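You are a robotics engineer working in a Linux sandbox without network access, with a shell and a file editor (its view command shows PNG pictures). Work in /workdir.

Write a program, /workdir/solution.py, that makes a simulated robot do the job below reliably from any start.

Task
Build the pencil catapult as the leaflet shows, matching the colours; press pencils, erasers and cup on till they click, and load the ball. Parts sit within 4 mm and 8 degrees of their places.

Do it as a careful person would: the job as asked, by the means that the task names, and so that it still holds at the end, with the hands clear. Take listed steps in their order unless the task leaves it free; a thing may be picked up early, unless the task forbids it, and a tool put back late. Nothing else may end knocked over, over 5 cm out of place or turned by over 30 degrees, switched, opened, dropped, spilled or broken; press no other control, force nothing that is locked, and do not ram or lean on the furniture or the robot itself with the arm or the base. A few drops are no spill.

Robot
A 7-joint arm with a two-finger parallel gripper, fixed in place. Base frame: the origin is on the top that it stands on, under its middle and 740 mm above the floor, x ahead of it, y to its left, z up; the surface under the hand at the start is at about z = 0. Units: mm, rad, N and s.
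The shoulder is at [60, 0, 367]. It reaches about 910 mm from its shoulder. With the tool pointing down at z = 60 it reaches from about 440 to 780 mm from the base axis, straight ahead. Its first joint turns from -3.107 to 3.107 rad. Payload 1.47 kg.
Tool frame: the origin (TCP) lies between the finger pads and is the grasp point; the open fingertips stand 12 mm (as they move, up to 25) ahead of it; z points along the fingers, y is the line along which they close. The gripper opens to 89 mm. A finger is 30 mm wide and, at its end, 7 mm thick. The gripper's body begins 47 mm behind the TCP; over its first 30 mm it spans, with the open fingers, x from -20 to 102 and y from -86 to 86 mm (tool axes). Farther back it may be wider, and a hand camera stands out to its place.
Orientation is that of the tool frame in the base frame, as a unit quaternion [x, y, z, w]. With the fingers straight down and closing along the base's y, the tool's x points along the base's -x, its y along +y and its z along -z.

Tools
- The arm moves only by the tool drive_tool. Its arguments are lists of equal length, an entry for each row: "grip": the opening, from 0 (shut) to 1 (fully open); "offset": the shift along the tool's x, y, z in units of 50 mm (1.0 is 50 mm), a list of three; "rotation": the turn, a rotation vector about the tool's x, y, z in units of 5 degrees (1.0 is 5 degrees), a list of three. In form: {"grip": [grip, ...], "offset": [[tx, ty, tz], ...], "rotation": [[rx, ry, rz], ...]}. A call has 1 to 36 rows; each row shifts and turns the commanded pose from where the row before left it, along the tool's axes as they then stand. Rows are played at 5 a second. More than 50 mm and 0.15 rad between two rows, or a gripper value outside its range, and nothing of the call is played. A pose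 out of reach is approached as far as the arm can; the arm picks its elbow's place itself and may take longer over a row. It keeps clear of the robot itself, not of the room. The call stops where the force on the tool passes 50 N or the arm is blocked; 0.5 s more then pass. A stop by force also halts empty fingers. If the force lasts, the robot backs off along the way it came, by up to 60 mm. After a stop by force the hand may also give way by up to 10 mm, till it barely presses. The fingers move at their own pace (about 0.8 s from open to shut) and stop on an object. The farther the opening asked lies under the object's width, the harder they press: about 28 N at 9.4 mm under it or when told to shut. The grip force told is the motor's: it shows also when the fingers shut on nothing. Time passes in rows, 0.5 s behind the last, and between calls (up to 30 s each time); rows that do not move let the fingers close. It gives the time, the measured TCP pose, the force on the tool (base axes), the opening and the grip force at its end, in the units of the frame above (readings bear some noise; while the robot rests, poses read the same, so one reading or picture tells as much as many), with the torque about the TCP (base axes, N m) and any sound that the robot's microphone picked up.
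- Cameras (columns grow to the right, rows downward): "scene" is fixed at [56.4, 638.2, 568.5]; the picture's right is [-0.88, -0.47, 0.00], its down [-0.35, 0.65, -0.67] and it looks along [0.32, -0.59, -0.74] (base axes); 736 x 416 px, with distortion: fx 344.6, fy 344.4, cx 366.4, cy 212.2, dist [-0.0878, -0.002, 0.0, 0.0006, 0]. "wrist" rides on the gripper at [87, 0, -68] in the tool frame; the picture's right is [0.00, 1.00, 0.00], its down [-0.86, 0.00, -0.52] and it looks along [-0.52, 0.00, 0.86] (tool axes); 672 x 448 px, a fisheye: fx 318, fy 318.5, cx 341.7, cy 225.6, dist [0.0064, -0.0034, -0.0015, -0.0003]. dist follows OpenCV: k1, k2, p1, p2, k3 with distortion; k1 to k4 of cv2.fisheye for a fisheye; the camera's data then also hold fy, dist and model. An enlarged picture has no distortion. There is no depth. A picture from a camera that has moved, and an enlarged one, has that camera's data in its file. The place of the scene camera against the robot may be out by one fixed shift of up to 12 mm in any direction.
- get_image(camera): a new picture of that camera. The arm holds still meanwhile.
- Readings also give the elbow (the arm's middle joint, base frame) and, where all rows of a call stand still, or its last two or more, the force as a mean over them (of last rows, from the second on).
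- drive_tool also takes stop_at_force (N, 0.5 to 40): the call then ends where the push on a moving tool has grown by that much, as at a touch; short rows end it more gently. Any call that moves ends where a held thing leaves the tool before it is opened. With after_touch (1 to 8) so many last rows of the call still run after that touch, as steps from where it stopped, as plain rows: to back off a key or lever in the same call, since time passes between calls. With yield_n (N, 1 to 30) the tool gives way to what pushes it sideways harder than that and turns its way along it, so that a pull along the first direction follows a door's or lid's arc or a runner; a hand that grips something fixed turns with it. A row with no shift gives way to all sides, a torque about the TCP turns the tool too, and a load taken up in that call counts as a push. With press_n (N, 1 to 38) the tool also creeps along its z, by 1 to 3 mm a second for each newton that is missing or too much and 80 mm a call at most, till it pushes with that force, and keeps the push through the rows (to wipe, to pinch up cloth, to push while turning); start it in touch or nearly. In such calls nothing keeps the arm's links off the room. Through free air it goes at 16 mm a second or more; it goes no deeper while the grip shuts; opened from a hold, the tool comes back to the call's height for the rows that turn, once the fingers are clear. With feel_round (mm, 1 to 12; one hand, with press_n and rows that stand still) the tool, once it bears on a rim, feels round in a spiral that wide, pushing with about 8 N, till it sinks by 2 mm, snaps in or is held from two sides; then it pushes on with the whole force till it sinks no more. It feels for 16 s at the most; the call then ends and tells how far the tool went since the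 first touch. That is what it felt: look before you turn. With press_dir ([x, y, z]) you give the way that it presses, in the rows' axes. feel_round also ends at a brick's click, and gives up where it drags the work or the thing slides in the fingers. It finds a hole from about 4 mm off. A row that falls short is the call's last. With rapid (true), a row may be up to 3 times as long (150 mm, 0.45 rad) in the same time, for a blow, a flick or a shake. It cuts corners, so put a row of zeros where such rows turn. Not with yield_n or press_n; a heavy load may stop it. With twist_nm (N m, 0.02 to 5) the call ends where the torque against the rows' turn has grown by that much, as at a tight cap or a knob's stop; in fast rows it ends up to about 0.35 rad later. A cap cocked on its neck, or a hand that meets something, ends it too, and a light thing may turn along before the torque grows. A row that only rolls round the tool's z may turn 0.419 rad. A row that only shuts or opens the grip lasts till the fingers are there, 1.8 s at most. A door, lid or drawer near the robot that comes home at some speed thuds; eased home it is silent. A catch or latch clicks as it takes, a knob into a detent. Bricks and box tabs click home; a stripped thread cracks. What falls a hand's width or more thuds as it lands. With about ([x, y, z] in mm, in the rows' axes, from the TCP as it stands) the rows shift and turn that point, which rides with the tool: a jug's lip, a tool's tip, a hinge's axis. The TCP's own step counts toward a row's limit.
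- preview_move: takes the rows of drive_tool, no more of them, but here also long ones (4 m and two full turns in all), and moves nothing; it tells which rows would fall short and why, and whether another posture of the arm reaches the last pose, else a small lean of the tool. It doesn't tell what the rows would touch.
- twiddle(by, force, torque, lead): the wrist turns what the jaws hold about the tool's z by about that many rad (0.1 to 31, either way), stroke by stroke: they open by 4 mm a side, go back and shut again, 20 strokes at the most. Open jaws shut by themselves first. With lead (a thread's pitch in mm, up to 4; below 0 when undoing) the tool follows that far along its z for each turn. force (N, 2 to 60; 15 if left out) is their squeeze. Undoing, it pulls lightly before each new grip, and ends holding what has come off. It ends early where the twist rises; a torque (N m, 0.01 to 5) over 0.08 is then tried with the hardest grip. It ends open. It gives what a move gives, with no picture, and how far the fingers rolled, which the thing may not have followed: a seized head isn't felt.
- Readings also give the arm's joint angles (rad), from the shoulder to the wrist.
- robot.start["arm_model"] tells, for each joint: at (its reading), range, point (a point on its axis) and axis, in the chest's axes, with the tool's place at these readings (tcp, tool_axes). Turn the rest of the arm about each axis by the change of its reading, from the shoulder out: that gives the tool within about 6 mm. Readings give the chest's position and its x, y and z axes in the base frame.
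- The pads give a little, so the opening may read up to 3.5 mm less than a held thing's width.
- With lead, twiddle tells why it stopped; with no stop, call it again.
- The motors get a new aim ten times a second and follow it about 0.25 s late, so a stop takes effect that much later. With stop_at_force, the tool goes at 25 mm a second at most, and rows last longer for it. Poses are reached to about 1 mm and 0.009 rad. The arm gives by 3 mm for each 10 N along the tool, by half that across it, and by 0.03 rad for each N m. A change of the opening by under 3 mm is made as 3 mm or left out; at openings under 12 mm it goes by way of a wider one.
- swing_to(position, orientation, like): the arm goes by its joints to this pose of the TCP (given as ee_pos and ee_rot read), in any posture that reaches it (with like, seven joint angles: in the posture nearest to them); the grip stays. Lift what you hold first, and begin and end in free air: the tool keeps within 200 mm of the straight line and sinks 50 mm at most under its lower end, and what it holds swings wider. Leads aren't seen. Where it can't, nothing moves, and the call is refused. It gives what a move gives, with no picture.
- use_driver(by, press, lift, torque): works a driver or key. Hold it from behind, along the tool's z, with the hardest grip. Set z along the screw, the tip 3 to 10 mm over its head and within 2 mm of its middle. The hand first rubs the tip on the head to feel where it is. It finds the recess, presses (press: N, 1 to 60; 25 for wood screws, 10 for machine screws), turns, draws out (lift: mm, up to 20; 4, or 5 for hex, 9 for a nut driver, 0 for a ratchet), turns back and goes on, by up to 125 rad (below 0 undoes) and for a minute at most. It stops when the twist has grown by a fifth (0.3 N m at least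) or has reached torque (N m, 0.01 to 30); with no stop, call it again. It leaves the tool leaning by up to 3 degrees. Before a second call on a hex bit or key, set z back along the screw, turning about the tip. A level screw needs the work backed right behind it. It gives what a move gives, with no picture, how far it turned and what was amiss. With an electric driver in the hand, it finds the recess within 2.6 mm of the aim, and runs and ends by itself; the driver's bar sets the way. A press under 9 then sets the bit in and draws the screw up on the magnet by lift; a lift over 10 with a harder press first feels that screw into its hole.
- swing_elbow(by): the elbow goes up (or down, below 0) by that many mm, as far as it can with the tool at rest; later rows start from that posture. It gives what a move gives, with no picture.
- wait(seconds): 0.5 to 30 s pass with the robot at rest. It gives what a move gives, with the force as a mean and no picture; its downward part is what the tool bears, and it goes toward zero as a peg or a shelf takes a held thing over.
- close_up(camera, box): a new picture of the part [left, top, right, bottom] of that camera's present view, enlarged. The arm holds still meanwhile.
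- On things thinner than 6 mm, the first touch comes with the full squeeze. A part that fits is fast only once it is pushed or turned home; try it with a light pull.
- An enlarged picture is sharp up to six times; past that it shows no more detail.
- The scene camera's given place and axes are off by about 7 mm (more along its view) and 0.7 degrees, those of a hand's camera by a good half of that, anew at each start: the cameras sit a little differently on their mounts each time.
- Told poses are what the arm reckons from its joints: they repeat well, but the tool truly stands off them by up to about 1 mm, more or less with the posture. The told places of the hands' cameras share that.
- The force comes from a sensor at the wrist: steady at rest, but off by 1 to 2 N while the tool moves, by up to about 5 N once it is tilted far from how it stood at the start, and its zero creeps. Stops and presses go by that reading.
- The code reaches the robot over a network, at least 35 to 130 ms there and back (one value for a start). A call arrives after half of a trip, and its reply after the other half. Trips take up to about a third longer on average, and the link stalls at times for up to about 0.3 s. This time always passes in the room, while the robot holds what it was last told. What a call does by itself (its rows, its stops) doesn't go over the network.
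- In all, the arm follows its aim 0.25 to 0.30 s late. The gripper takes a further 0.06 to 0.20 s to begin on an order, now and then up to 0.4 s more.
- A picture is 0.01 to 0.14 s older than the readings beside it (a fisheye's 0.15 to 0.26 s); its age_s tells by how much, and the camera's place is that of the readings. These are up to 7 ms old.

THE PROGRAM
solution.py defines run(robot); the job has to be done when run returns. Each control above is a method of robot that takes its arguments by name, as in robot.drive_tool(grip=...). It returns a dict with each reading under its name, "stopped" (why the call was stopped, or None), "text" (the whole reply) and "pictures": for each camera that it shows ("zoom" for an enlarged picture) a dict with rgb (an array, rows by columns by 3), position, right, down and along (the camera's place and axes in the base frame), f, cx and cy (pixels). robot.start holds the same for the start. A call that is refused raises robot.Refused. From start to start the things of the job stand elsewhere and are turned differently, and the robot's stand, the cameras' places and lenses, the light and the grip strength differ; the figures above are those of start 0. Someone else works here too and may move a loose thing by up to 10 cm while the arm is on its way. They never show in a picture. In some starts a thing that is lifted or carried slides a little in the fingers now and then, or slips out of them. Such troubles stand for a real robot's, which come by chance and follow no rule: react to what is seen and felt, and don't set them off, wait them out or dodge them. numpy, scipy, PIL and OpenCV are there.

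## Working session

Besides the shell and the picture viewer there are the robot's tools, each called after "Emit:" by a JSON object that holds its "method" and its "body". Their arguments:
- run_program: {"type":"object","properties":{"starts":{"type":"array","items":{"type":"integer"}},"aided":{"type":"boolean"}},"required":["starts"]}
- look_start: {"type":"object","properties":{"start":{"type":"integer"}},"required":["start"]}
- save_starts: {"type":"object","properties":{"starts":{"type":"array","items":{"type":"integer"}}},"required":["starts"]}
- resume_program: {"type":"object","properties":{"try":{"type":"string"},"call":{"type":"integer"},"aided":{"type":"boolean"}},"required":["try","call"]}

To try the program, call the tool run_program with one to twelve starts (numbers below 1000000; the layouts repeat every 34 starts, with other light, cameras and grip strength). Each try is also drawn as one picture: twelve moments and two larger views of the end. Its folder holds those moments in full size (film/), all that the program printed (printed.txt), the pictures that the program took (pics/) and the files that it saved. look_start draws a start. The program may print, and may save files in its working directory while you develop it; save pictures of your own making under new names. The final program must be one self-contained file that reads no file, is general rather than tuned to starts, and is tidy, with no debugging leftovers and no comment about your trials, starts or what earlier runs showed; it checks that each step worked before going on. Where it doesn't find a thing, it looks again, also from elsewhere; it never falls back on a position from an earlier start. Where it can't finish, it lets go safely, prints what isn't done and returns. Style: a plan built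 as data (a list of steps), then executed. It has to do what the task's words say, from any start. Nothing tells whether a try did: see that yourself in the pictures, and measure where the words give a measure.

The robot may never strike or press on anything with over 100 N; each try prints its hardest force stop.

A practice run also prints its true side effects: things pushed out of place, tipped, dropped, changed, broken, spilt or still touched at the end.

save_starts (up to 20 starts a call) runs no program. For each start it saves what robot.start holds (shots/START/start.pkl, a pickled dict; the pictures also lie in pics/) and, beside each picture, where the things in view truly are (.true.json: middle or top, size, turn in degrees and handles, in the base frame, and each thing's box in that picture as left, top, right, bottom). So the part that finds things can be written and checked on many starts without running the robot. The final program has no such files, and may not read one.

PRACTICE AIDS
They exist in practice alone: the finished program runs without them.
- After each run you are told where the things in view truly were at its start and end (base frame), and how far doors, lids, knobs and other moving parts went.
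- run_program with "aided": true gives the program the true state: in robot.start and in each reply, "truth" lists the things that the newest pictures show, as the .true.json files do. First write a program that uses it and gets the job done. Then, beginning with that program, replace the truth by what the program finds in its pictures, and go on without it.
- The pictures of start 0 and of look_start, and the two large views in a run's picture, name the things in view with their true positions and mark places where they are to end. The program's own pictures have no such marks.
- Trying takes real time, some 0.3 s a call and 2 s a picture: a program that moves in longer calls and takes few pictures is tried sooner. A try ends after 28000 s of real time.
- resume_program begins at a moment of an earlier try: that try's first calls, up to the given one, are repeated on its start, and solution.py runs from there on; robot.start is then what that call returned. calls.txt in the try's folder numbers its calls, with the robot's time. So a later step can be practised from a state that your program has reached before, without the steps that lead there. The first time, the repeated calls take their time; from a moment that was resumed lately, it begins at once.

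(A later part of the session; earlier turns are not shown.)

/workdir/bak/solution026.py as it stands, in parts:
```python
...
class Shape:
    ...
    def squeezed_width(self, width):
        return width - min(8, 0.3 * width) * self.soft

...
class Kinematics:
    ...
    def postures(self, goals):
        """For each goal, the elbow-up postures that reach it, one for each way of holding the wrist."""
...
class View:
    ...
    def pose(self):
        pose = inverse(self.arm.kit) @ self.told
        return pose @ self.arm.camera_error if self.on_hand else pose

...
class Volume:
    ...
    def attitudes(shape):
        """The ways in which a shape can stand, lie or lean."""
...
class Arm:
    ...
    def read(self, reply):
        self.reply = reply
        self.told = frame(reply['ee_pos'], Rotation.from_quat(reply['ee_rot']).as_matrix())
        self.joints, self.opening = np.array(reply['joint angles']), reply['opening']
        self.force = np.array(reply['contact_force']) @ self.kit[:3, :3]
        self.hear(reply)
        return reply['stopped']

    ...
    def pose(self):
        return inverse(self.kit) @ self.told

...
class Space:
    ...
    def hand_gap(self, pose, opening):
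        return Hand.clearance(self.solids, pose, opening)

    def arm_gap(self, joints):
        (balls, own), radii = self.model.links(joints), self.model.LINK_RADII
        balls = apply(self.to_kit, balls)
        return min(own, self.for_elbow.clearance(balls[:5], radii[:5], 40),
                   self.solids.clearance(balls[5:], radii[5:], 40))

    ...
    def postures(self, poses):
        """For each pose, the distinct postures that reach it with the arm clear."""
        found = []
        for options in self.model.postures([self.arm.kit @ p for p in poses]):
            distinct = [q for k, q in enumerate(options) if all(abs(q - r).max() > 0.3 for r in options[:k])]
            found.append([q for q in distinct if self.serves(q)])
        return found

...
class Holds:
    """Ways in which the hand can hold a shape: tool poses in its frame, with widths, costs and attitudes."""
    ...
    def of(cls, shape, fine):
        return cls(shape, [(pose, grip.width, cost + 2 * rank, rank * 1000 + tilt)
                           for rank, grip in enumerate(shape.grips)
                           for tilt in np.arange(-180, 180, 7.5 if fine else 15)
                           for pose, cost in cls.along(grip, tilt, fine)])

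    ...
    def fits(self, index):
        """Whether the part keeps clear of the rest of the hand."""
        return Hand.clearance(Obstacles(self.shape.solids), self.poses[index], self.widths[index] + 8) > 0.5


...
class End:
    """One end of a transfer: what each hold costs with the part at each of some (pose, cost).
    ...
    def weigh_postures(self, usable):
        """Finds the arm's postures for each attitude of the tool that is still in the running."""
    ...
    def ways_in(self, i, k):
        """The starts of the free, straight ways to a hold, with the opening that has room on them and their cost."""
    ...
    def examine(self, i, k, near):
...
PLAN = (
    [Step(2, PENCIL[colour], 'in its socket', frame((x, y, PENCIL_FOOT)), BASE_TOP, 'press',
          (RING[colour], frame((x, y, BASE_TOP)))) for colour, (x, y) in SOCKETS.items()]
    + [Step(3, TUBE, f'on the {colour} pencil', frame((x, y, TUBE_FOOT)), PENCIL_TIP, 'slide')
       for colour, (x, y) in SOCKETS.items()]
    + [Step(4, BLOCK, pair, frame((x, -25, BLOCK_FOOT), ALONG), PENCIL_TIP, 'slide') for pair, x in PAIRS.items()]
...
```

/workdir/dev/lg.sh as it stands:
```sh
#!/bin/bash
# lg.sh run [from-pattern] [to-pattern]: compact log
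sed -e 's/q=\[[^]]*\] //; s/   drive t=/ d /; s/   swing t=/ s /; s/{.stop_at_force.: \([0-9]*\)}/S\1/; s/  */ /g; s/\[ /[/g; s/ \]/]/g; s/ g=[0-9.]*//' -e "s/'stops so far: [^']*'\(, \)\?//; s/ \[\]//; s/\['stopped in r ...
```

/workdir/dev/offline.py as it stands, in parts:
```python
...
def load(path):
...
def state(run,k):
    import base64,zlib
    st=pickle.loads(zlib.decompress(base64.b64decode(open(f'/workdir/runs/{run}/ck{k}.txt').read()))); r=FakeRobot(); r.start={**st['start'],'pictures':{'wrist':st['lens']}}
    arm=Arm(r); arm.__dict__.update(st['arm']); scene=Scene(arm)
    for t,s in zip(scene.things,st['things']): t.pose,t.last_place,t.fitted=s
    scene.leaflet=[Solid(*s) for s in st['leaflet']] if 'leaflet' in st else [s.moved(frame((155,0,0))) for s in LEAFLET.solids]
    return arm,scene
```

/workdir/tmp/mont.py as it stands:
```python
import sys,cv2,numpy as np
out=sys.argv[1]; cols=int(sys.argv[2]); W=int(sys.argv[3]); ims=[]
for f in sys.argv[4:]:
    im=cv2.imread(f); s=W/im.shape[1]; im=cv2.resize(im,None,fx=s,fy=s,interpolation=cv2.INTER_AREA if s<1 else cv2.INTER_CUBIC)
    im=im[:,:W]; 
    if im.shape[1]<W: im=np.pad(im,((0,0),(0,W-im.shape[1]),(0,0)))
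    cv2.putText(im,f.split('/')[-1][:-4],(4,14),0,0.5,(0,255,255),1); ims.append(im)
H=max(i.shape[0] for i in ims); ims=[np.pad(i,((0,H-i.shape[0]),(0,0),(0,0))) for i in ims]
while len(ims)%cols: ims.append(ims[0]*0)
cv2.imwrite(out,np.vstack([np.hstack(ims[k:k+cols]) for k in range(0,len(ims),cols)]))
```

View /workdir/tmp/m.png

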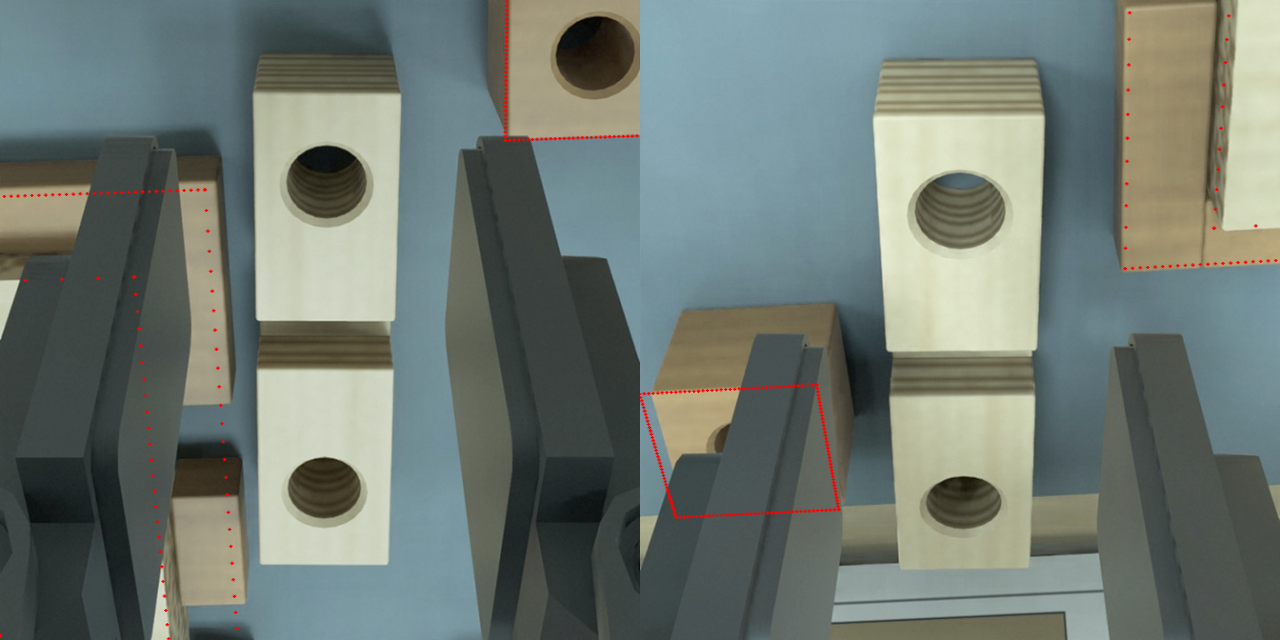

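```bash
cd /workdir && ls runs/026_start28/pics | grep -E "^(18[5-9]|19[0-9]|20[0-9]|21[0-9])" | grep png | tr '\n' ' '; cd runs/026_start28/pics; python3 /workdir/tmp/mont.py /workdir/tmp/m.png 3 420 187_*.png 189_*.png 190_*.png 198_*.png 200_*.png 201_*.png; cat 189_wrist.json; cd /workdir;  dev/lg.sh 027_start28 "tube on the yellow" "tube on the red" | cut -c1-220 | head -30
```

```text
186_zoom.png 190_zoom.png 193_wrist.png 194_zoom.png 203_zoom.png 210_zoom.png 215_zoom.png 217_wrist.png 218_zoom.png ## step 3, tube on the yellow pencil
 plan tube at [-62. 389. 9.] axis [0.01 -1. 0.] c=6.3 op=32.4 pick z[-0. 0.5 -0.87] place z[-0.22 0.84 -0.5] x[-0.13 0.48 0.87] held [-15. -0. 34.] 1.8s
 s 283.4 [50.4 19.1 365.6] dq=0.01 op=25.9
 s 285.6 [253.4 252.7 298.6] dq=0.02 op=25.9
 s 287.9 [-121.6 376.4 123.7] dq=0.00 op=25.9
 d 288.9 [-121.8 376.6 123.7] F=[-0.2 0.2 0.2] op=32.0 
 d 290.2 [-61.4 376.5 89.1] F=[-0.2 0.2 0.2] op=32.0 
 fit#32 measure tube v[46, 48] sup=0.97/0.95 n=129 d=[-0.79 1.07 -0.] [-0. -0. -1.18] at [-62.16 407.7 8.61]
 d 291.4 [-62.7 377.5 88.9] F=[-0.1 0.1 0.] op=32.0 
 d 294.3 S6 [-62. 377.6 31.7] F=[-0.1 -0.2 0.1] op=32.0 
 d 295.5 [-62.1 377.6 31.6] F=[-0.3 -0.2 0.1] op=16.7 
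 d 297.0 S20 [-62.8 377.7 52.9] F=[-0.4 -0.2 0.] op=16.7 
 d 297.9 [-63.5 377.2 88.7] F=[0.1 -0.3 -0.2] op=16.7 
 s 302.1 [-30.5 -75. 290.5] dq=0.01 op=16.7
 s 303.4 [-29.9 -74.3 169.4] dq=0.02 op=16.7
 fit#33 measure_hold tube v[49] sup=0.93/0.93 n=40 d=[-0.08 0.5 -0.24] [0.06 0.85 0.1] at [-35.8 -51.76 140.03]
 fit#34 measure_hold tube v[49] sup=0.93/0.93 n=41 d=[0.66 0.44 -1.19] [0.06 1.42 0.1] at [-35.79 -51.99 141.25]
 d 305.5 [-30.3 -75.2 170.] F=[-0.2 -0.2 0.1] op=16.7 
 d 307.3 S6 [-30.3 -74.9 151.2] F=[-0.4 -0.2 0.5] op=16.7 
 d 311.9 S4 [-30.6 -74.9 59.5] F=[-0.3 0. 1.5] op=16.7 STOP
 d 313.2 [-30.6 -74.9 59.4] F=[-0.2 0. 0.5] op=25.9 
 d 315.2 [-31.1 -75.1 170.3] F=[-0.4 -0.1 0.] op=25.9 
 fit#35 height_over_seat tube v[50] sup=0.88/0.88 n=25 d=[-0.16 0.38 0.09] [0.25 -0.03 0.] at [-36.15 -52.54 28.79]
== checkpoint 7 call 216 t=316.4[ WARN:0@0.008] global loadsave.cpp:275 findDecoder imread_('187_*.png'): can't open/read file: check file path/integrity
Traceback (most recent call last):
  File "/workdir/tmp/mont.py", line 4, in <module>
    im=cv2.imread(f); s=W/im.shape[1]; im=cv2.resize(im,None,fx=s,fy=s,interpolation=cv2.INTER_AREA if s<1 else cv2.INTER_CUBIC)
                          ^^^^^^^^
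AttributeError: 'NoneType' object has no attribute 'shape'
cat: 189_wrist.json: No such file or directory
```

View /workdir/tmp/m.png

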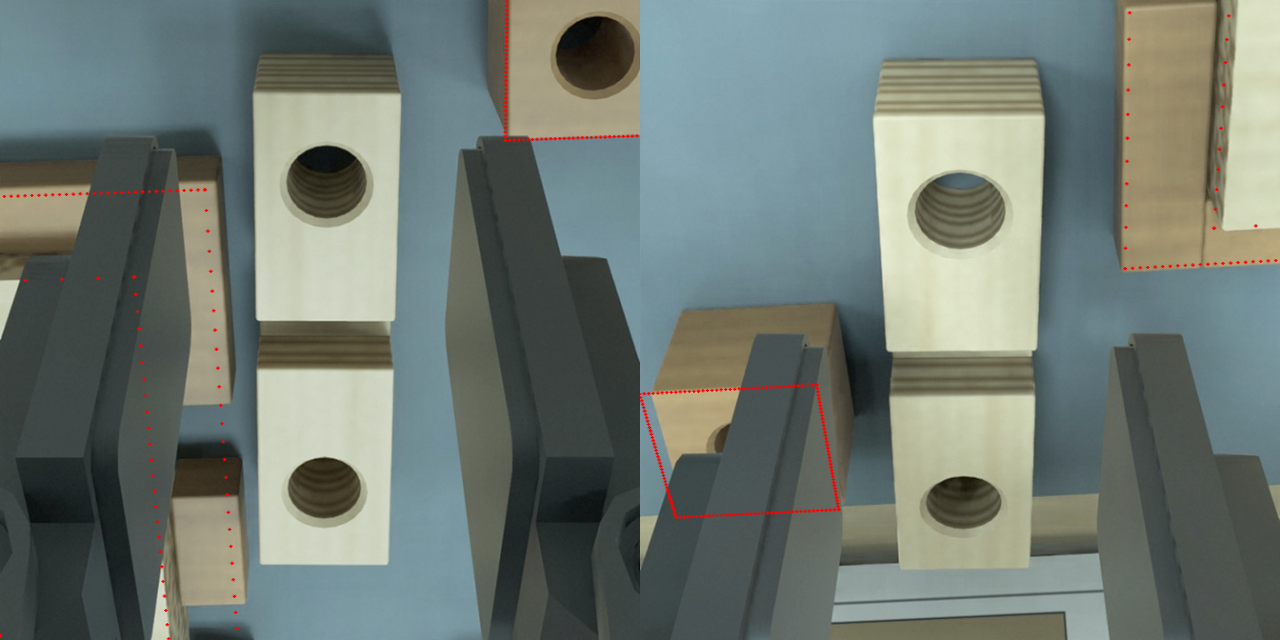

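```bash
cd /workdir/runs/026_start28/pics && python3 - <<'E'
import glob,json
calls=[l.split() for l in open('../calls.txt')]
pc=[c for c in calls if c[3] in('get_image','close_up')]
fs=sorted(glob.glob('*.json'),key=lambda f:int(f.split('_')[0]))[2:]
print(len(pc),len(fs))
for c,f in zip(pc,fs):
    if 230<float(c[1])<310 or 340<float(c[1])<480: 
        p=json.load(open(f))['position']; print(c[0],c[1],c[3],f,[round(p[0]-333),round(p[1]-195),round(p[2])])
E
```

```text
143 143
160 230.8 close_up 186_zoom.json [150, -82, 218]
164 236.7 close_up 190_zoom.json [48, -264, 169]
167 239.8 get_image 193_wrist.json [-7, -276, 173]
168 240.0 close_up 194_zoom.json [-7, -276, 173]
176 251.6 close_up 203_zoom.json [130, 97, 163]
182 262.4 close_up 210_zoom.json [129, 96, 163]
187 271.0 close_up 215_zoom.json [-120, 270, 140]
189 272.4 get_image 217_wrist.json [-60, 270, 105]
190 272.5 close_up 218_zoom.json [-60, 270, 105]
198 283.5 close_up 227_zoom.json [-123, 272, 140]
200 284.8 get_image 229_wrist.json [-63, 272, 104]
201 285.0 close_up 230_zoom.json [-63, 272, 104]
205 291.1 get_image 235_wrist.json [-104, 390, 278]
208 294.5 get_image 238_wrist.json [-23, 323, 268]
211 298.9 get_image 241_wrist.json [-55, 431, 278]
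214 305.3 close_up 245_zoom.json [23, 430, 232]
216 306.6 get_image 247_wrist.json [-36, 430, 197]
217 306.8 close_up 248_zoom.json [-36, 430, 197]
236 350.8 close_up 269_zoom.json [116, -408, 210]
238 352.2 get_image 271_wrist.json [175, -397, 175]
239 352.3 close_up 272_zoom.json [175, -397, 176]
249 366.3 close_up 282_zoom.json [-117, 429, 154]
258 380.7 close_up 292_zoom.json [-154, 399, 229]
260 382.8 get_image 294_wrist.json [-213, 399, 195]
261 382.9 close_up 295_zoom.json [-213, 399, 195]
270 396.4 close_up 305_zoom.json [-1, 127, 188]
276 406.9 close_up 311_zoom.json [-2, 127, 187]
280 411.9 close_up 316_zoom.json [-28, -304, 167]
282 414.0 get_image 318_wrist.json [30, -289, 132]
283 414.2 close_up 319_zoom.json [30, -289, 132]
292 427.0 close_up 328_zoom.json [38, 83, 214]
298 435.6 close_up 335_zoom.json [36, 82, 215]
301 438.9 close_up 338_zoom.json [-28, 184, 170]
303 440.3 get_image 340_wrist.json [-19, 125, 134]
304 440.5 close_up 341_zoom.json [-19, 125, 134]
311 450.1 close_up 348_zoom.json [-39, 184, 140]
313 451.5 get_image 350_wrist.json [-30, 124, 106]
314 451.6 close_up 351_zoom.json [-30, 124, 106]
322 463.0 close_up 360_zoom.json [-27, 184, 170]
324 464.3 get_image 362_wrist.json [-18, 126, 135]
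325 464.4 close_up 363_zoom.json [-18, 126, 135]
331 472.0 close_up 369_zoom.json [-27, 186, 170]
333 473.4 get_image 371_wrist.json [-18, 126, 135]
334 473.5 close_up 372_zoom.json [-18, 126, 135]
```

```bash
cd /workdir/runs/026_start28/pics && python3 /workdir/tmp/mont.py /workdir/tmp/m.png 4 320 215_zoom.png 217_wrist.png 218_zoom.png 227_zoom.png 229_wrist.png 230_zoom.png 340_wrist.png 341_zoom.png
```

```text
(no output)
```

View /workdir/tmp/m.png

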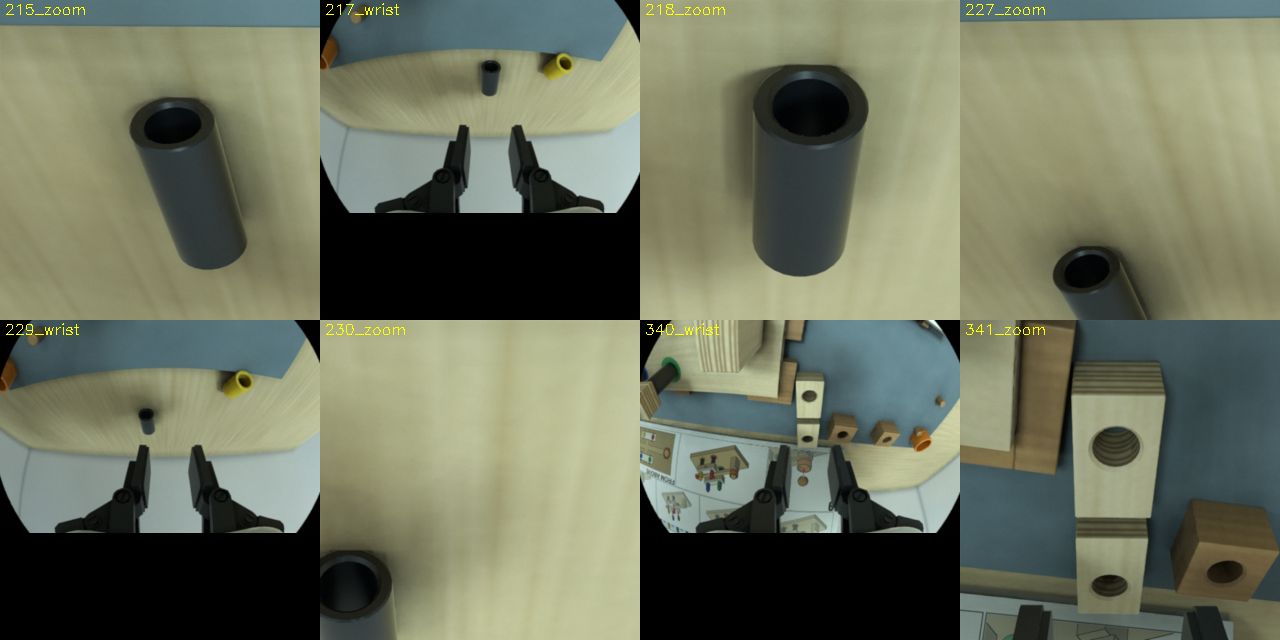

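```bash
cd /workdir && awk '{printf "%s:%.1f%s ", $1, $2-p, substr($4,1,1); p=$2; if ($4=="get_image") printf "\n"}' runs/026_start28/calls.txt | awk -F: '$1>280' | head -22; cat runs/026_start28/printed.txt
```

```text
283:0.2c 284:0.9d 285:2.5d 286:1.2d 287:1.6d 288:1.6d 289:1.2s 290:2.6s 291:1.1w 292:0.1c 293:0.9d 294:1.7d 295:3.3d 296:1.0d 297:1.7d 298:0.0c 299:2.4s 300:0.8d 301:0.1c 302:1.3d 303:0.1g 
304:0.2c 305:0.9d 306:2.9d 307:1.0d 308:2.8s 309:1.1s 310:0.8d 311:0.1c 312:1.3d 313:0.1g 
314:0.1c 315:1.3d 316:2.8d 317:1.1d 318:1.3s 319:2.4s 320:1.5s 321:0.9d 322:0.1c 323:1.2d 324:0.1g 
325:0.1c 326:1.0d 327:2.7d 328:1.8d 329:1.2s 330:0.8d 331:0.1c 332:1.3d 333:0.1g 
334:0.1c 335:1.3d 336:2.5d 337:1.0d 338:1.5d 339:0.9d 340:2.3s 341:1.0s 342:1.1w 343:0.1c 344:0.9d 345:1.7d 346:3.3d 347:1.2d 348:1.7d 349:0.1c 350:1.3s 351:3.0s 352:1.1w 353:0.9d 354:0.1c 355:3.5s 356:1.6s 357:1.0d 358:0.1g 
359:0.1c 360:1.0d 361:2.1d 362:1.2d 363:1.6d 364:0.8d 365:1.2s 366:1.8s 367:1.1w 368:0.2c 369:1.6d 370:2.3d 371:1.6d 372:1.2d 373:1.7d 374:0.1c 375:3.2s 376:2.6s 377:1.4s 378:1.3d 379:0.0c 380:1.3d 381:0.1g 
382:0.1c 383:0.9d 384:2.2d 385:1.2d 386:1.5d 387:0.9d 388:1.4s 389:1.4s 390:1.4s 391:1.3s 392:1.4s 393:2.8s 394:1.0s 395:1.1w 396:0.1c 397:0.9d 398:1.7d 399:2.6d 400:1.2d 401:1.5d 402:0.1c 403:4.5s 404:1.0d 405:0.1c 406:1.3d 407:0.1g 
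408:0.1c 409:0.9d 410:2.2d 411:1.2d 412:1.5d 413:0.8d 414:1.9s 415:1.1s 416:1.1w 417:0.1c 418:0.9d 419:1.8d 420:2.5d 421:1.3d 422:1.4d 423:0.1c 424:3.1s 425:0.9d 426:0.1c 427:1.2d 428:0.1g 
429:0.1c 430:0.9d 431:2.6d 432:1.4d 433:1.6d 434:0.8d 435:2.4s 436:1.1w 437:0.1c 438:0.9d 439:1.8d 440:2.1d 441:1.2d 442:1.3d 443:1.2d 444:0.8d 445:1.0d 446:1.5d 447:0.1c 448:5.2s 449:1.0d 450:0.1c 451:2.0d 452:0.1g 
453:0.1c 454:0.9d 455:3.0d 456:1.2d 457:1.5d 458:0.9d 459:4.4s 460:1.1w 461:0.1c 462:0.8d 463:1.8d 464:2.1d 465:1.3d 466:1.2d 467:1.0d 468:1.0d 469:1.5d 470:0.1c 471:3.9s 472:1.9s 473:1.0d 474:0.1c 475:1.2d 476:0.2g 
477:0.1c 478:32.1s 479:0.9d 480:0.1c 481:1.2d 482:0.1g 
483:0.1c 484:0.9d 485:2.9d 486:1.3d 487:1.5d 488:1.6d 489:3.9s 490:1.3w 491:0.1c 492:0.9d 493:2.3d 494:1.9d 495:0.9d 496:1.2d 497:1.4d 498:8.1s 499:0.9s 500:1.1d 501:0.1c 502:1.2d 503:0.1g 
504:0.1c 505:1.0d 506:2.9d 507:1.5d 508:1.5d 509:1.0d 510:2.5s 511:2.4s 512:1.1s 513:1.0w 514:0.1c 515:0.9d 516:1.8d 517:2.1d 518:1.2d 519:1.2d 520:0.8d 521:1.3d 522:1.4d 523:0.1c 524:4.9s 525:1.1s 526:1.0d 527:0.1c 528:1.3d 529:0.1g 
530:0.1c 531:0.9d 532:2.5d 533:1.2d 534:1.5d 535:0.9d 536:2.8s 537:2.6s 538:1.2s 539:1.1w 540:0.1c 541:0.9d 542:1.8d 543:2.1d 544:1.2d 545:1.3d 546:1.2d 547:0.8d 548:1.2d 549:1.5d 550:0.1c 551:2.5s 552:1.2d 553:0.1c 554:1.3d 555:0.1g 
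556:0.1c 557:1.8d 558:2.5d 559:1.3d 560:1.5d 561:1.0d 562:3.4s 563:1.1w 564:0.1c 565:0.1c 566:0.9d 567:2.3d 568:1.2d 569:1.2d 570:1.2d 571:1.2d 572:0.9d 573:8.3d 574:1.2d 575:1.2d 576:1.2d 577:1.2d 578:0.9d 579:1.0d 580:1.4d 581:0.1c 582:0.2c 583:4.8s 584:1.1s 585:1.3d 586:0.1c 587:1.3d 588:0.1g 
589:0.1c 590:0.9d 591:2.5d 592:1.2d 593:1.5d 594:0.9d 595:2.2s 596:1.0s 597:1.1w 598:0.1c 599:0.2c 600:0.8d 601:2.3d 602:1.0d 603:1.3d 604:0.1c 605:0.1c 606:4.6d 
Trying again (step 3, tube on the yellow pencil): the tube was not gripped.
Trying again (step 3, tube on the yellow pencil): the tube is not where it was.
Trying again (step 4, block on yellow and red): the fingers met something beside the block.
Trying again (step 4, block on yellow and red): the fingers met something beside the block.
Trying again (step 4, block on yellow and red): the fingers met something beside the block.
The catapult is built and loaded.
```

```bash
cd /workdir && cat > solution.py <<'E'
def run(robot):
    s = robot.start
    print({k: s.get(k) for k in ('clock', 'ee_pos', 'ee_rot', 'contact_force', 'opening', 'stopped')})
E
```

```text
(no output)
```

Emit:
{"method": "resume_program", "body": {"try": "026_start28", "call": 337}}

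```text
start 28: the program ran to its end; ended at 478 s after 0 calls; force stops 1, the hardest at 50 N; side effects: cat bearing0 is still touched; catapult board is still touched; picture: runs/028_start28/film.png
truly, at the start (base frame, mm): black spacer tube middle [399.0, 452.0, 29.0], turned 129.0 degrees; black spacer tube middle [495.0, -133.0, 8.0], turned 100.0 degrees; black spacer tube middle [321.0, -170.0, 21.0], turned 1.0 degrees; black spacer tube middle [270.0, 585.0, 8.0], turned -1.0 degrees; notched bearing block middle [416.0, 336.0, 20.0], turned -171.0 degrees; white keeper bar middle [283.0, 400.0, 24.0], turned -90.0 degrees; notched bearing block middle [336.0, 9.0, 20.0], turned 104.0 degrees; white keeper bar middle [283.0, -10.0, 24.0], turned -90.0 degrees; throwing arm middle [216.0, 200.0, 30.0], turned -90.0 degrees; cork ball middle [301.0, -87.0, 22.0], turned 50.0 degrees; red jumbo pencil middle [428.0, 375.0, 63.0], turned -90.0 degrees; red cap eraser middle [234.0, -83.0, 19.0], turned 12.0 degrees; yellow jumbo pencil middle [428.0, 15.0, 63.0], turned -90.0 degrees; yellow cap eraser middle [210.0, 562.0, 12.0], turned 23.0 degrees; green jumbo pencil middle [428.0, -45.0, 63.0], turned -90.0 degrees; green cap eraser middle [135.0, 429.0, 8.0], turned -55.0 degrees
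truly, at the end (base frame, mm): black spacer tube middle [370.0, 143.0, 47.0], turned -14.0 degrees; black spacer tube middle [297.0, 198.0, 47.0], turned -149.0 degrees; black spacer tube middle [370.0, 199.0, 47.0], turned -44.0 degrees; black spacer tube middle [297.0, 143.0, 47.0], turned -119.0 degrees; notched bearing block middle [415.0, 340.0, 20.0], turned -171.0 degrees; white keeper bar middle [283.0, 400.0, 24.0], turned -90.0 degrees; notched bearing block middle [370.0, 171.0, 74.0], turned -90.0 degrees; white keeper bar middle [283.0, -10.0, 24.0], turned -90.0 degrees; throwing arm middle [216.0, 200.0, 30.0], turned -90.0 degrees; cork ball middle [301.0, -87.0, 22.0], turned 50.0 degrees; red jumbo pencil middle [297.0, 198.0, 66.0], turned -90.0 degrees; red cap eraser middle [234.0, -83.0, 19.0], turned 12.0 degrees; yellow jumbo pencil middle [297.0, 142.0, 66.0], turned -29.0 degrees; yellow cap eraser middle [210.0, 562.0, 12.0], turned 23.0 degrees; green jumbo pencil middle [369.0, 198.0, 66.0], turned -29.0 degrees; green cap eraser middle [135.0, 429.0, 8.0], turned -55.0 degrees
{'clock': 478.3, 'ee_pos': [414.3, 339.6, 47.8], 'ee_rot': [-0.081, 0.988, 0.012, 0.132], 'contact_force': [-1.0, 2.0, 4.1], 'opening': 22.0, 'stopped': None}
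```

```bash
cd /workdir && cp bak/solution026.py solution.py && export OMP_NUM_THREADS=1 && cat > tmp/d22.py <<'E'
exec(open('/workdir/dev/offline.py').read())
import time
arm,scene=state('027_start22',16); step=PLAN[16]
th=[t for t in scene.things if t.shape is step.shape][0]
print(th.place,th.pose[:3,2],arm.kit[:3,3],arm.model.range.T)
space=scene.space(th)
for fine in (False,True):
    holds=Holds.of(th.shape,fine)
    e=End(space,holds,[(th.pose,0)],(15,8),True)
    ok=np.isfinite(e.costs); print('probe ok',ok.sum(),sorted(set(holds.attitudes[ok.any(1)])))
    e.weigh_postures(ok.any(1)); ok=np.isfinite(e.costs); print('posture ok',ok.sum(),sorted(set(holds.attitudes[ok.any(1)])))
    res={}
    for i,k in zip(*np.nonzero(ok)):
        tool=e.tools[i,k]; w=holds.widths[i]
        g=min(space.hand_gap(tool,w+8),space.hand_gap(tool,th.shape.squeezed_width(w)))
        key=(holds.attitudes[i],k)
        if g>res.get(key,(-99,))[0]: res[key]=(g,i)
    for key,(g,i) in sorted(res.items(),key=lambda x:-x[1][0])[:14]:
        k=key[1]; tool=e.tools[i,k]
        ways=list(e.ways_in(i,k)); 
        print(key,round(g,1),tool[:3,3],tool[:3,2],tool[:3,0],'fits',holds.fits(i),'ways',len(ways),[round(space.arm_gap(q),1) for q in e.postures[key]], e.examine(i,k,arm.joints) is not None)
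E
python3 tmp/d22.py
```

```text
[-132.45 -342.04   19.09] [-0.23 -0.97 -0.  ] [283.16 394.79   0.21] [[-3.05 -2.02 -3.05 -0.05 -3.05 -1.66 -3.05]
 [ 3.05  2.06  3.05  3.16  3.05  3.11  3.05]]
probe ok 0 []
posture ok 0 []
probe ok 1 [np.float64(-172.5)]
posture ok 1 [np.float64(-172.5)]
(np.float64(-172.5), np.int64(0)) -6.0 [-126.11 -314.81   33.31] [-0.22 -0.97 -0.13] [ 0.03  0.13 -0.99] fits True ways 0 [np.float64(-21.5), np.float64(-21.5), np.float64(-21.5)] False
```

```bash
cd /workdir && cat dev/mc.py; for s in 20 21; do dev/lg.sh 027_start$s "tube on the red" "block on blue" | grep -v "^ s " | cut -c1-200 | head -24; done
```

```text
# Monte Carlo of dropped parts through the planner: mc.py seed0 seed1
exec(open('/workdir/dev/offline.py').read())
import time
RUNS=[f'023_start{s}' for s in (2,3,4,5,10,13,15,16,17,18)]+[f'021_start{s}' for s in (0,1,6,7,8,9,11)]
def sample_drop(seed):
    rng=np.random.default_rng(seed); run=RUNS[seed%len(RUNS)]; k=int(rng.integers(19)); step=PLAN[k]; shape=step.shape
    arm,scene=state(run,k); arm.shunned=[]; arm.joints=np.array([1,0.3,0,2.2,0,0.8,0.]); arm.load=None
    scene.find=scene.inspect=lambda t: None
    loose=[t for t in scene.things if t.shape is shape and not t.fitted and t.pose is not None]
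    if not loose: return None
    thing=min(loose,key=lambda t: norm(t.place-step.goal[:3,3])); s=rng.choice([0,1,rng.random()],p=[.35,.2,.45])
    xy=(thing.place*(1-s)+step.goal[:3,3]*s)[:2]+rng.normal(0,22,2)
    yaw=turn(UP,rng.uniform(0,360))
    if shape is BALL: axes=np.eye(3)
    elif shape is THROWER: axes=yaw@turn(EX,rng.choice([0,0,180]))
    elif shape.round: axes=yaw@turn(EY,90 if shape in PENCIL.values() else rng.choice([0,180,90,90,90]) if shape in (TUBE,CUP) else rng.choice([0,90,90,90]))
    else: axes=yaw@turn(EX,rng.choice([0,180] if shape is KEEPER else [0,0,90,180,270]))
    around=scene.screens(thing)
    for r in np.arange(0,120,1.5):
        for a in rng.permutation(12):
            p=np.r_[xy+r*np.array([np.cos(a*np.pi/6),np.sin(a*np.pi/6)]),0]; pose=grounded(shape,p,axes)
            if around.nearest(apply(pose,shape.skin)).min()>-0.5:
                thing.pose=pose; scene.things=[t for t in scene.things if t.pose is not None and (t is thing or t.shape is not shape or t.fitted)]+[Thing(shape,t.pose,None,True) for t in loose if t is not thing]
                return run,k,arm,scene,thing
def solve(seed):
    S=sample_drop(seed)
    if S is None: return
    run,k,arm,scene,thing=S; b=Builder(arm,scene); t=time.time(); txt=f"{seed} {run} {thing.shape.name} {thing.place.round()} z{thing.pose[:3,2].round(1)} x{thing.pose[:3,0].round(1)}"; n=0
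    for n in range(5):
        try: p=b.choose(PLAN[k])
        except Trouble:
            t1=time.time(); sh=plan_shove(scene.space(),scene.space(thing),thing); txt+=f' SHOVE {sh and (sh[1].round(),sh[0].tool[:3,2].round(1))} {time.time()-t1:.0f}s'
            if sh is None or n>1: print('FAIL',n,txt,f'{time.time()-t:.0f}s',flush=True); return
            thing.pose=grounded(thing.shape,thing.place+sh[1],thing.pose[:3,:3]); b.misses=0; continue
        thing.pose=p.place.part; arm.joints=p.place.joints
        if p.last: break
    print('ok',n,txt,f'{time.time()-t:.0f}s',flush=True)
if __name__=='__main__':
    for s in (range(int(sys.argv[1]),int(sys.argv[2])) if len(sys.argv)==3 else map(int,sys.argv[1].split(','))): solve(s)
## step 3, tube on the red pencil
 fit#61 measure tube v[52, 53] sup=0.98/0.98 n=119 d=[1.22 -1.45 0.01] [-0. -0.02 1.66] at [169.07 -344.06 8.62]
 TROUBLE no hold serves for the tube
 fit#62 measure tube v[54, 55] sup=0.97/0.97 n=120 d=[0.08 1.14 -0.] [0. 0.01 -0.46] at [169.12 -343.06 8.62]
 d 381.3 [144.6 -326.3 111.] F=[0.6 0.2 -0.2] op=0.0 
 d 390.3 S5 [140.2 -354.5 32.1] F=[0. 0.3 -0.2] op=0.0 
 d 393.9 S4 [150.8 -327.5 31.4] F=[0.1 -0. -0.2] op=0.0 
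 d 395.7 S5 [139.4 -354.8 31.] F=[0.1 0.2 -0.4] op=0.0 
 d 396.8 [138.8 -354.6 89.5] F=[0.1 0.2 -0.4] op=0.0 
 TROUBLE no hold serves for the tube
 search v[56, 57, 58] 2.0s [('tube', [157.0, -315.0, 9.0])]
 plan tube at [157. -315. 9.] axis [0.98 -0.19 0.] c=5.6 op=32.4 pick z[0.69 -0.14 -0.71] place z[-0.18 -0.68 -0.71] x[0.18 0.68 -0.71] held [8. 0. 38.] 10.2s
 d 415.3 [154.1 -253.2 123.5] F=[2.1 0.3 0.1] op=32.0 
 d 416.6 [142.6 -312. 88.6] F=[2.2 0.4 0.1] op=32.0 
 fit#63 measure tube v[59, 61] sup=0.99/0.98 n=81 d=[-0.53 0.08 0.14] [0. 0.01 0.21] at [138.98 -311.67 8.77]
 d 417.7 [141.4 -312. 88.4] F=[2. 0.2 -0.1] op=32.0 
 d 420.7 S6 [141.8 -312.4 29.8] F=[2. 0.2 0.2] op=32.0 
 d 421.9 [141.9 -312.3 29.9] F=[2. 0.4 0.5] op=16.8 
 d 423.4 S20 [141.5 -312.5 52.2] F=[2.1 0.2 -0.3] op=16.8 
 d 424.2 [141.7 -312.3 88.9] F=[2.1 0.2 -0.1] op=16.8 
 fit#64 measure_hold tube v[62] sup=1.00/1.00 n=17 d=[0.42 0.09 0.48] [-0.06 0.33 0.06] at [-35.74 3.34 139.37]
 fit#65 measure_hold tube v[62] sup=1.00/1.00 n=17 d=[0.16 0.1 1.05] [-0.06 -0.51 0.06] at [-35.97 2.45 139.31]
 d 433.5 [-30.3 23.6 172.7] F=[-0.2 -0.1 -0.3] op=16.4 
 d 435.3 S6 [-30.3 23.6 154.4] F=[-0.2 -0.1 -0.2] op=16.4 
## step 3, tube on the red pencil
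 fit#36 measure tube v[51, 52] sup=0.95/0.90 n=97 d=[0.73 -0.05 0.03] [-0. -0.08 0.2] at [172.25 321.19 8.63]
 TROUBLE no hold serves for the tube
 d 353.2 S9 [82.4 294.5 86.3] F=[-0.7 -0.2 0.1] op=25.5 
 fit#37 measure tube v[53, 54] sup=0.99/0.98 n=98 d=[1.02 0.49 -0.] [0. 0.01 0.1] at [173.27 321.71 8.62]
 d 399.2 [140.2 293.2 107.2] F=[0. -0.3 -0.2] op=0.0 
 d 403.7 S5 [136.5 296.5 31.9] F=[-0.6 -0.2 0.3] op=0.0 
 d 409.7 S4 [157.2 345.2 32.1] F=[-0.4 -0.7 0.3] op=0.0 
 d 412.6 S5 [134.9 295.4 32.2] F=[-0.4 -0.4 0.1] op=0.0 
 d 413.6 [135.4 295.8 89.7] F=[-0.1 -0.4 0.] op=0.0 
 TROUBLE no hold serves for the tube
 search v[55, 56, 57] 3.2s [('tube', [162.0, 365.0, 9.0])]
 plan REGRIP to [-260. 340. 9.][0. 1. 0.] tube at [162. 365. 9.] axis [0.99 -0.15 -0.] c=12.3 op=50.6 pick z[0.1 0.7 -0.71] place z[0. 0. -1.] x[1. -0. 0.] held [-7. 18. 23.] 36.6s
 d 449.7 [101.1 362.3 122.7] F=[-0.3 -0.3 0.] op=50.9 
 d 450.9 [160.6 353.6 87.8] F=[-0.2 -0.4 -0.1] op=50.9 
 fit#38 measure tube v[58, 60] sup=0.99/0.96 n=64 d=[-0.01 0.72 -0.09] [-0. -0.01 -0.02] at [144.27 368.46 8.63]
 d 451.9 [160.9 354.8 88.3] F=[0.1 -0.6 -0.1] op=50.9 
 d 454.8 S6 [159.8 354.3 30.1] F=[-0.3 -0.4 0.1] op=50.9 
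 d 456.0 [159.9 354.2 30.] F=[-0.2 -0.4 0.4] op=36.1 
 d 457.4 S20 [160.1 353.9 51.9] F=[-0.3 -0.2 -0.4] op=36.1 
 d 458.2 [158.1 353.3 83.6] F=[-1.1 -0.6 -1.3] op=36.1 
 fit#39 measure_hold tube v[61] sup=0.97/0.97 n=33 d=[0.77 0.03 0.9] [0.01 -0. -0.04] at [-259.64 322.28 65.65]
 fit#40 measure_hold tube v[61] sup=1.00/1.00 n=33 d=[0.45 0.01 1.21] [0.01 0. -0.01] at [-259.96 322.3 65.34]
 d 463.8 [-254. 339.6 74.7] F=[0.1 -0.4 0.1] op=36.1 
```

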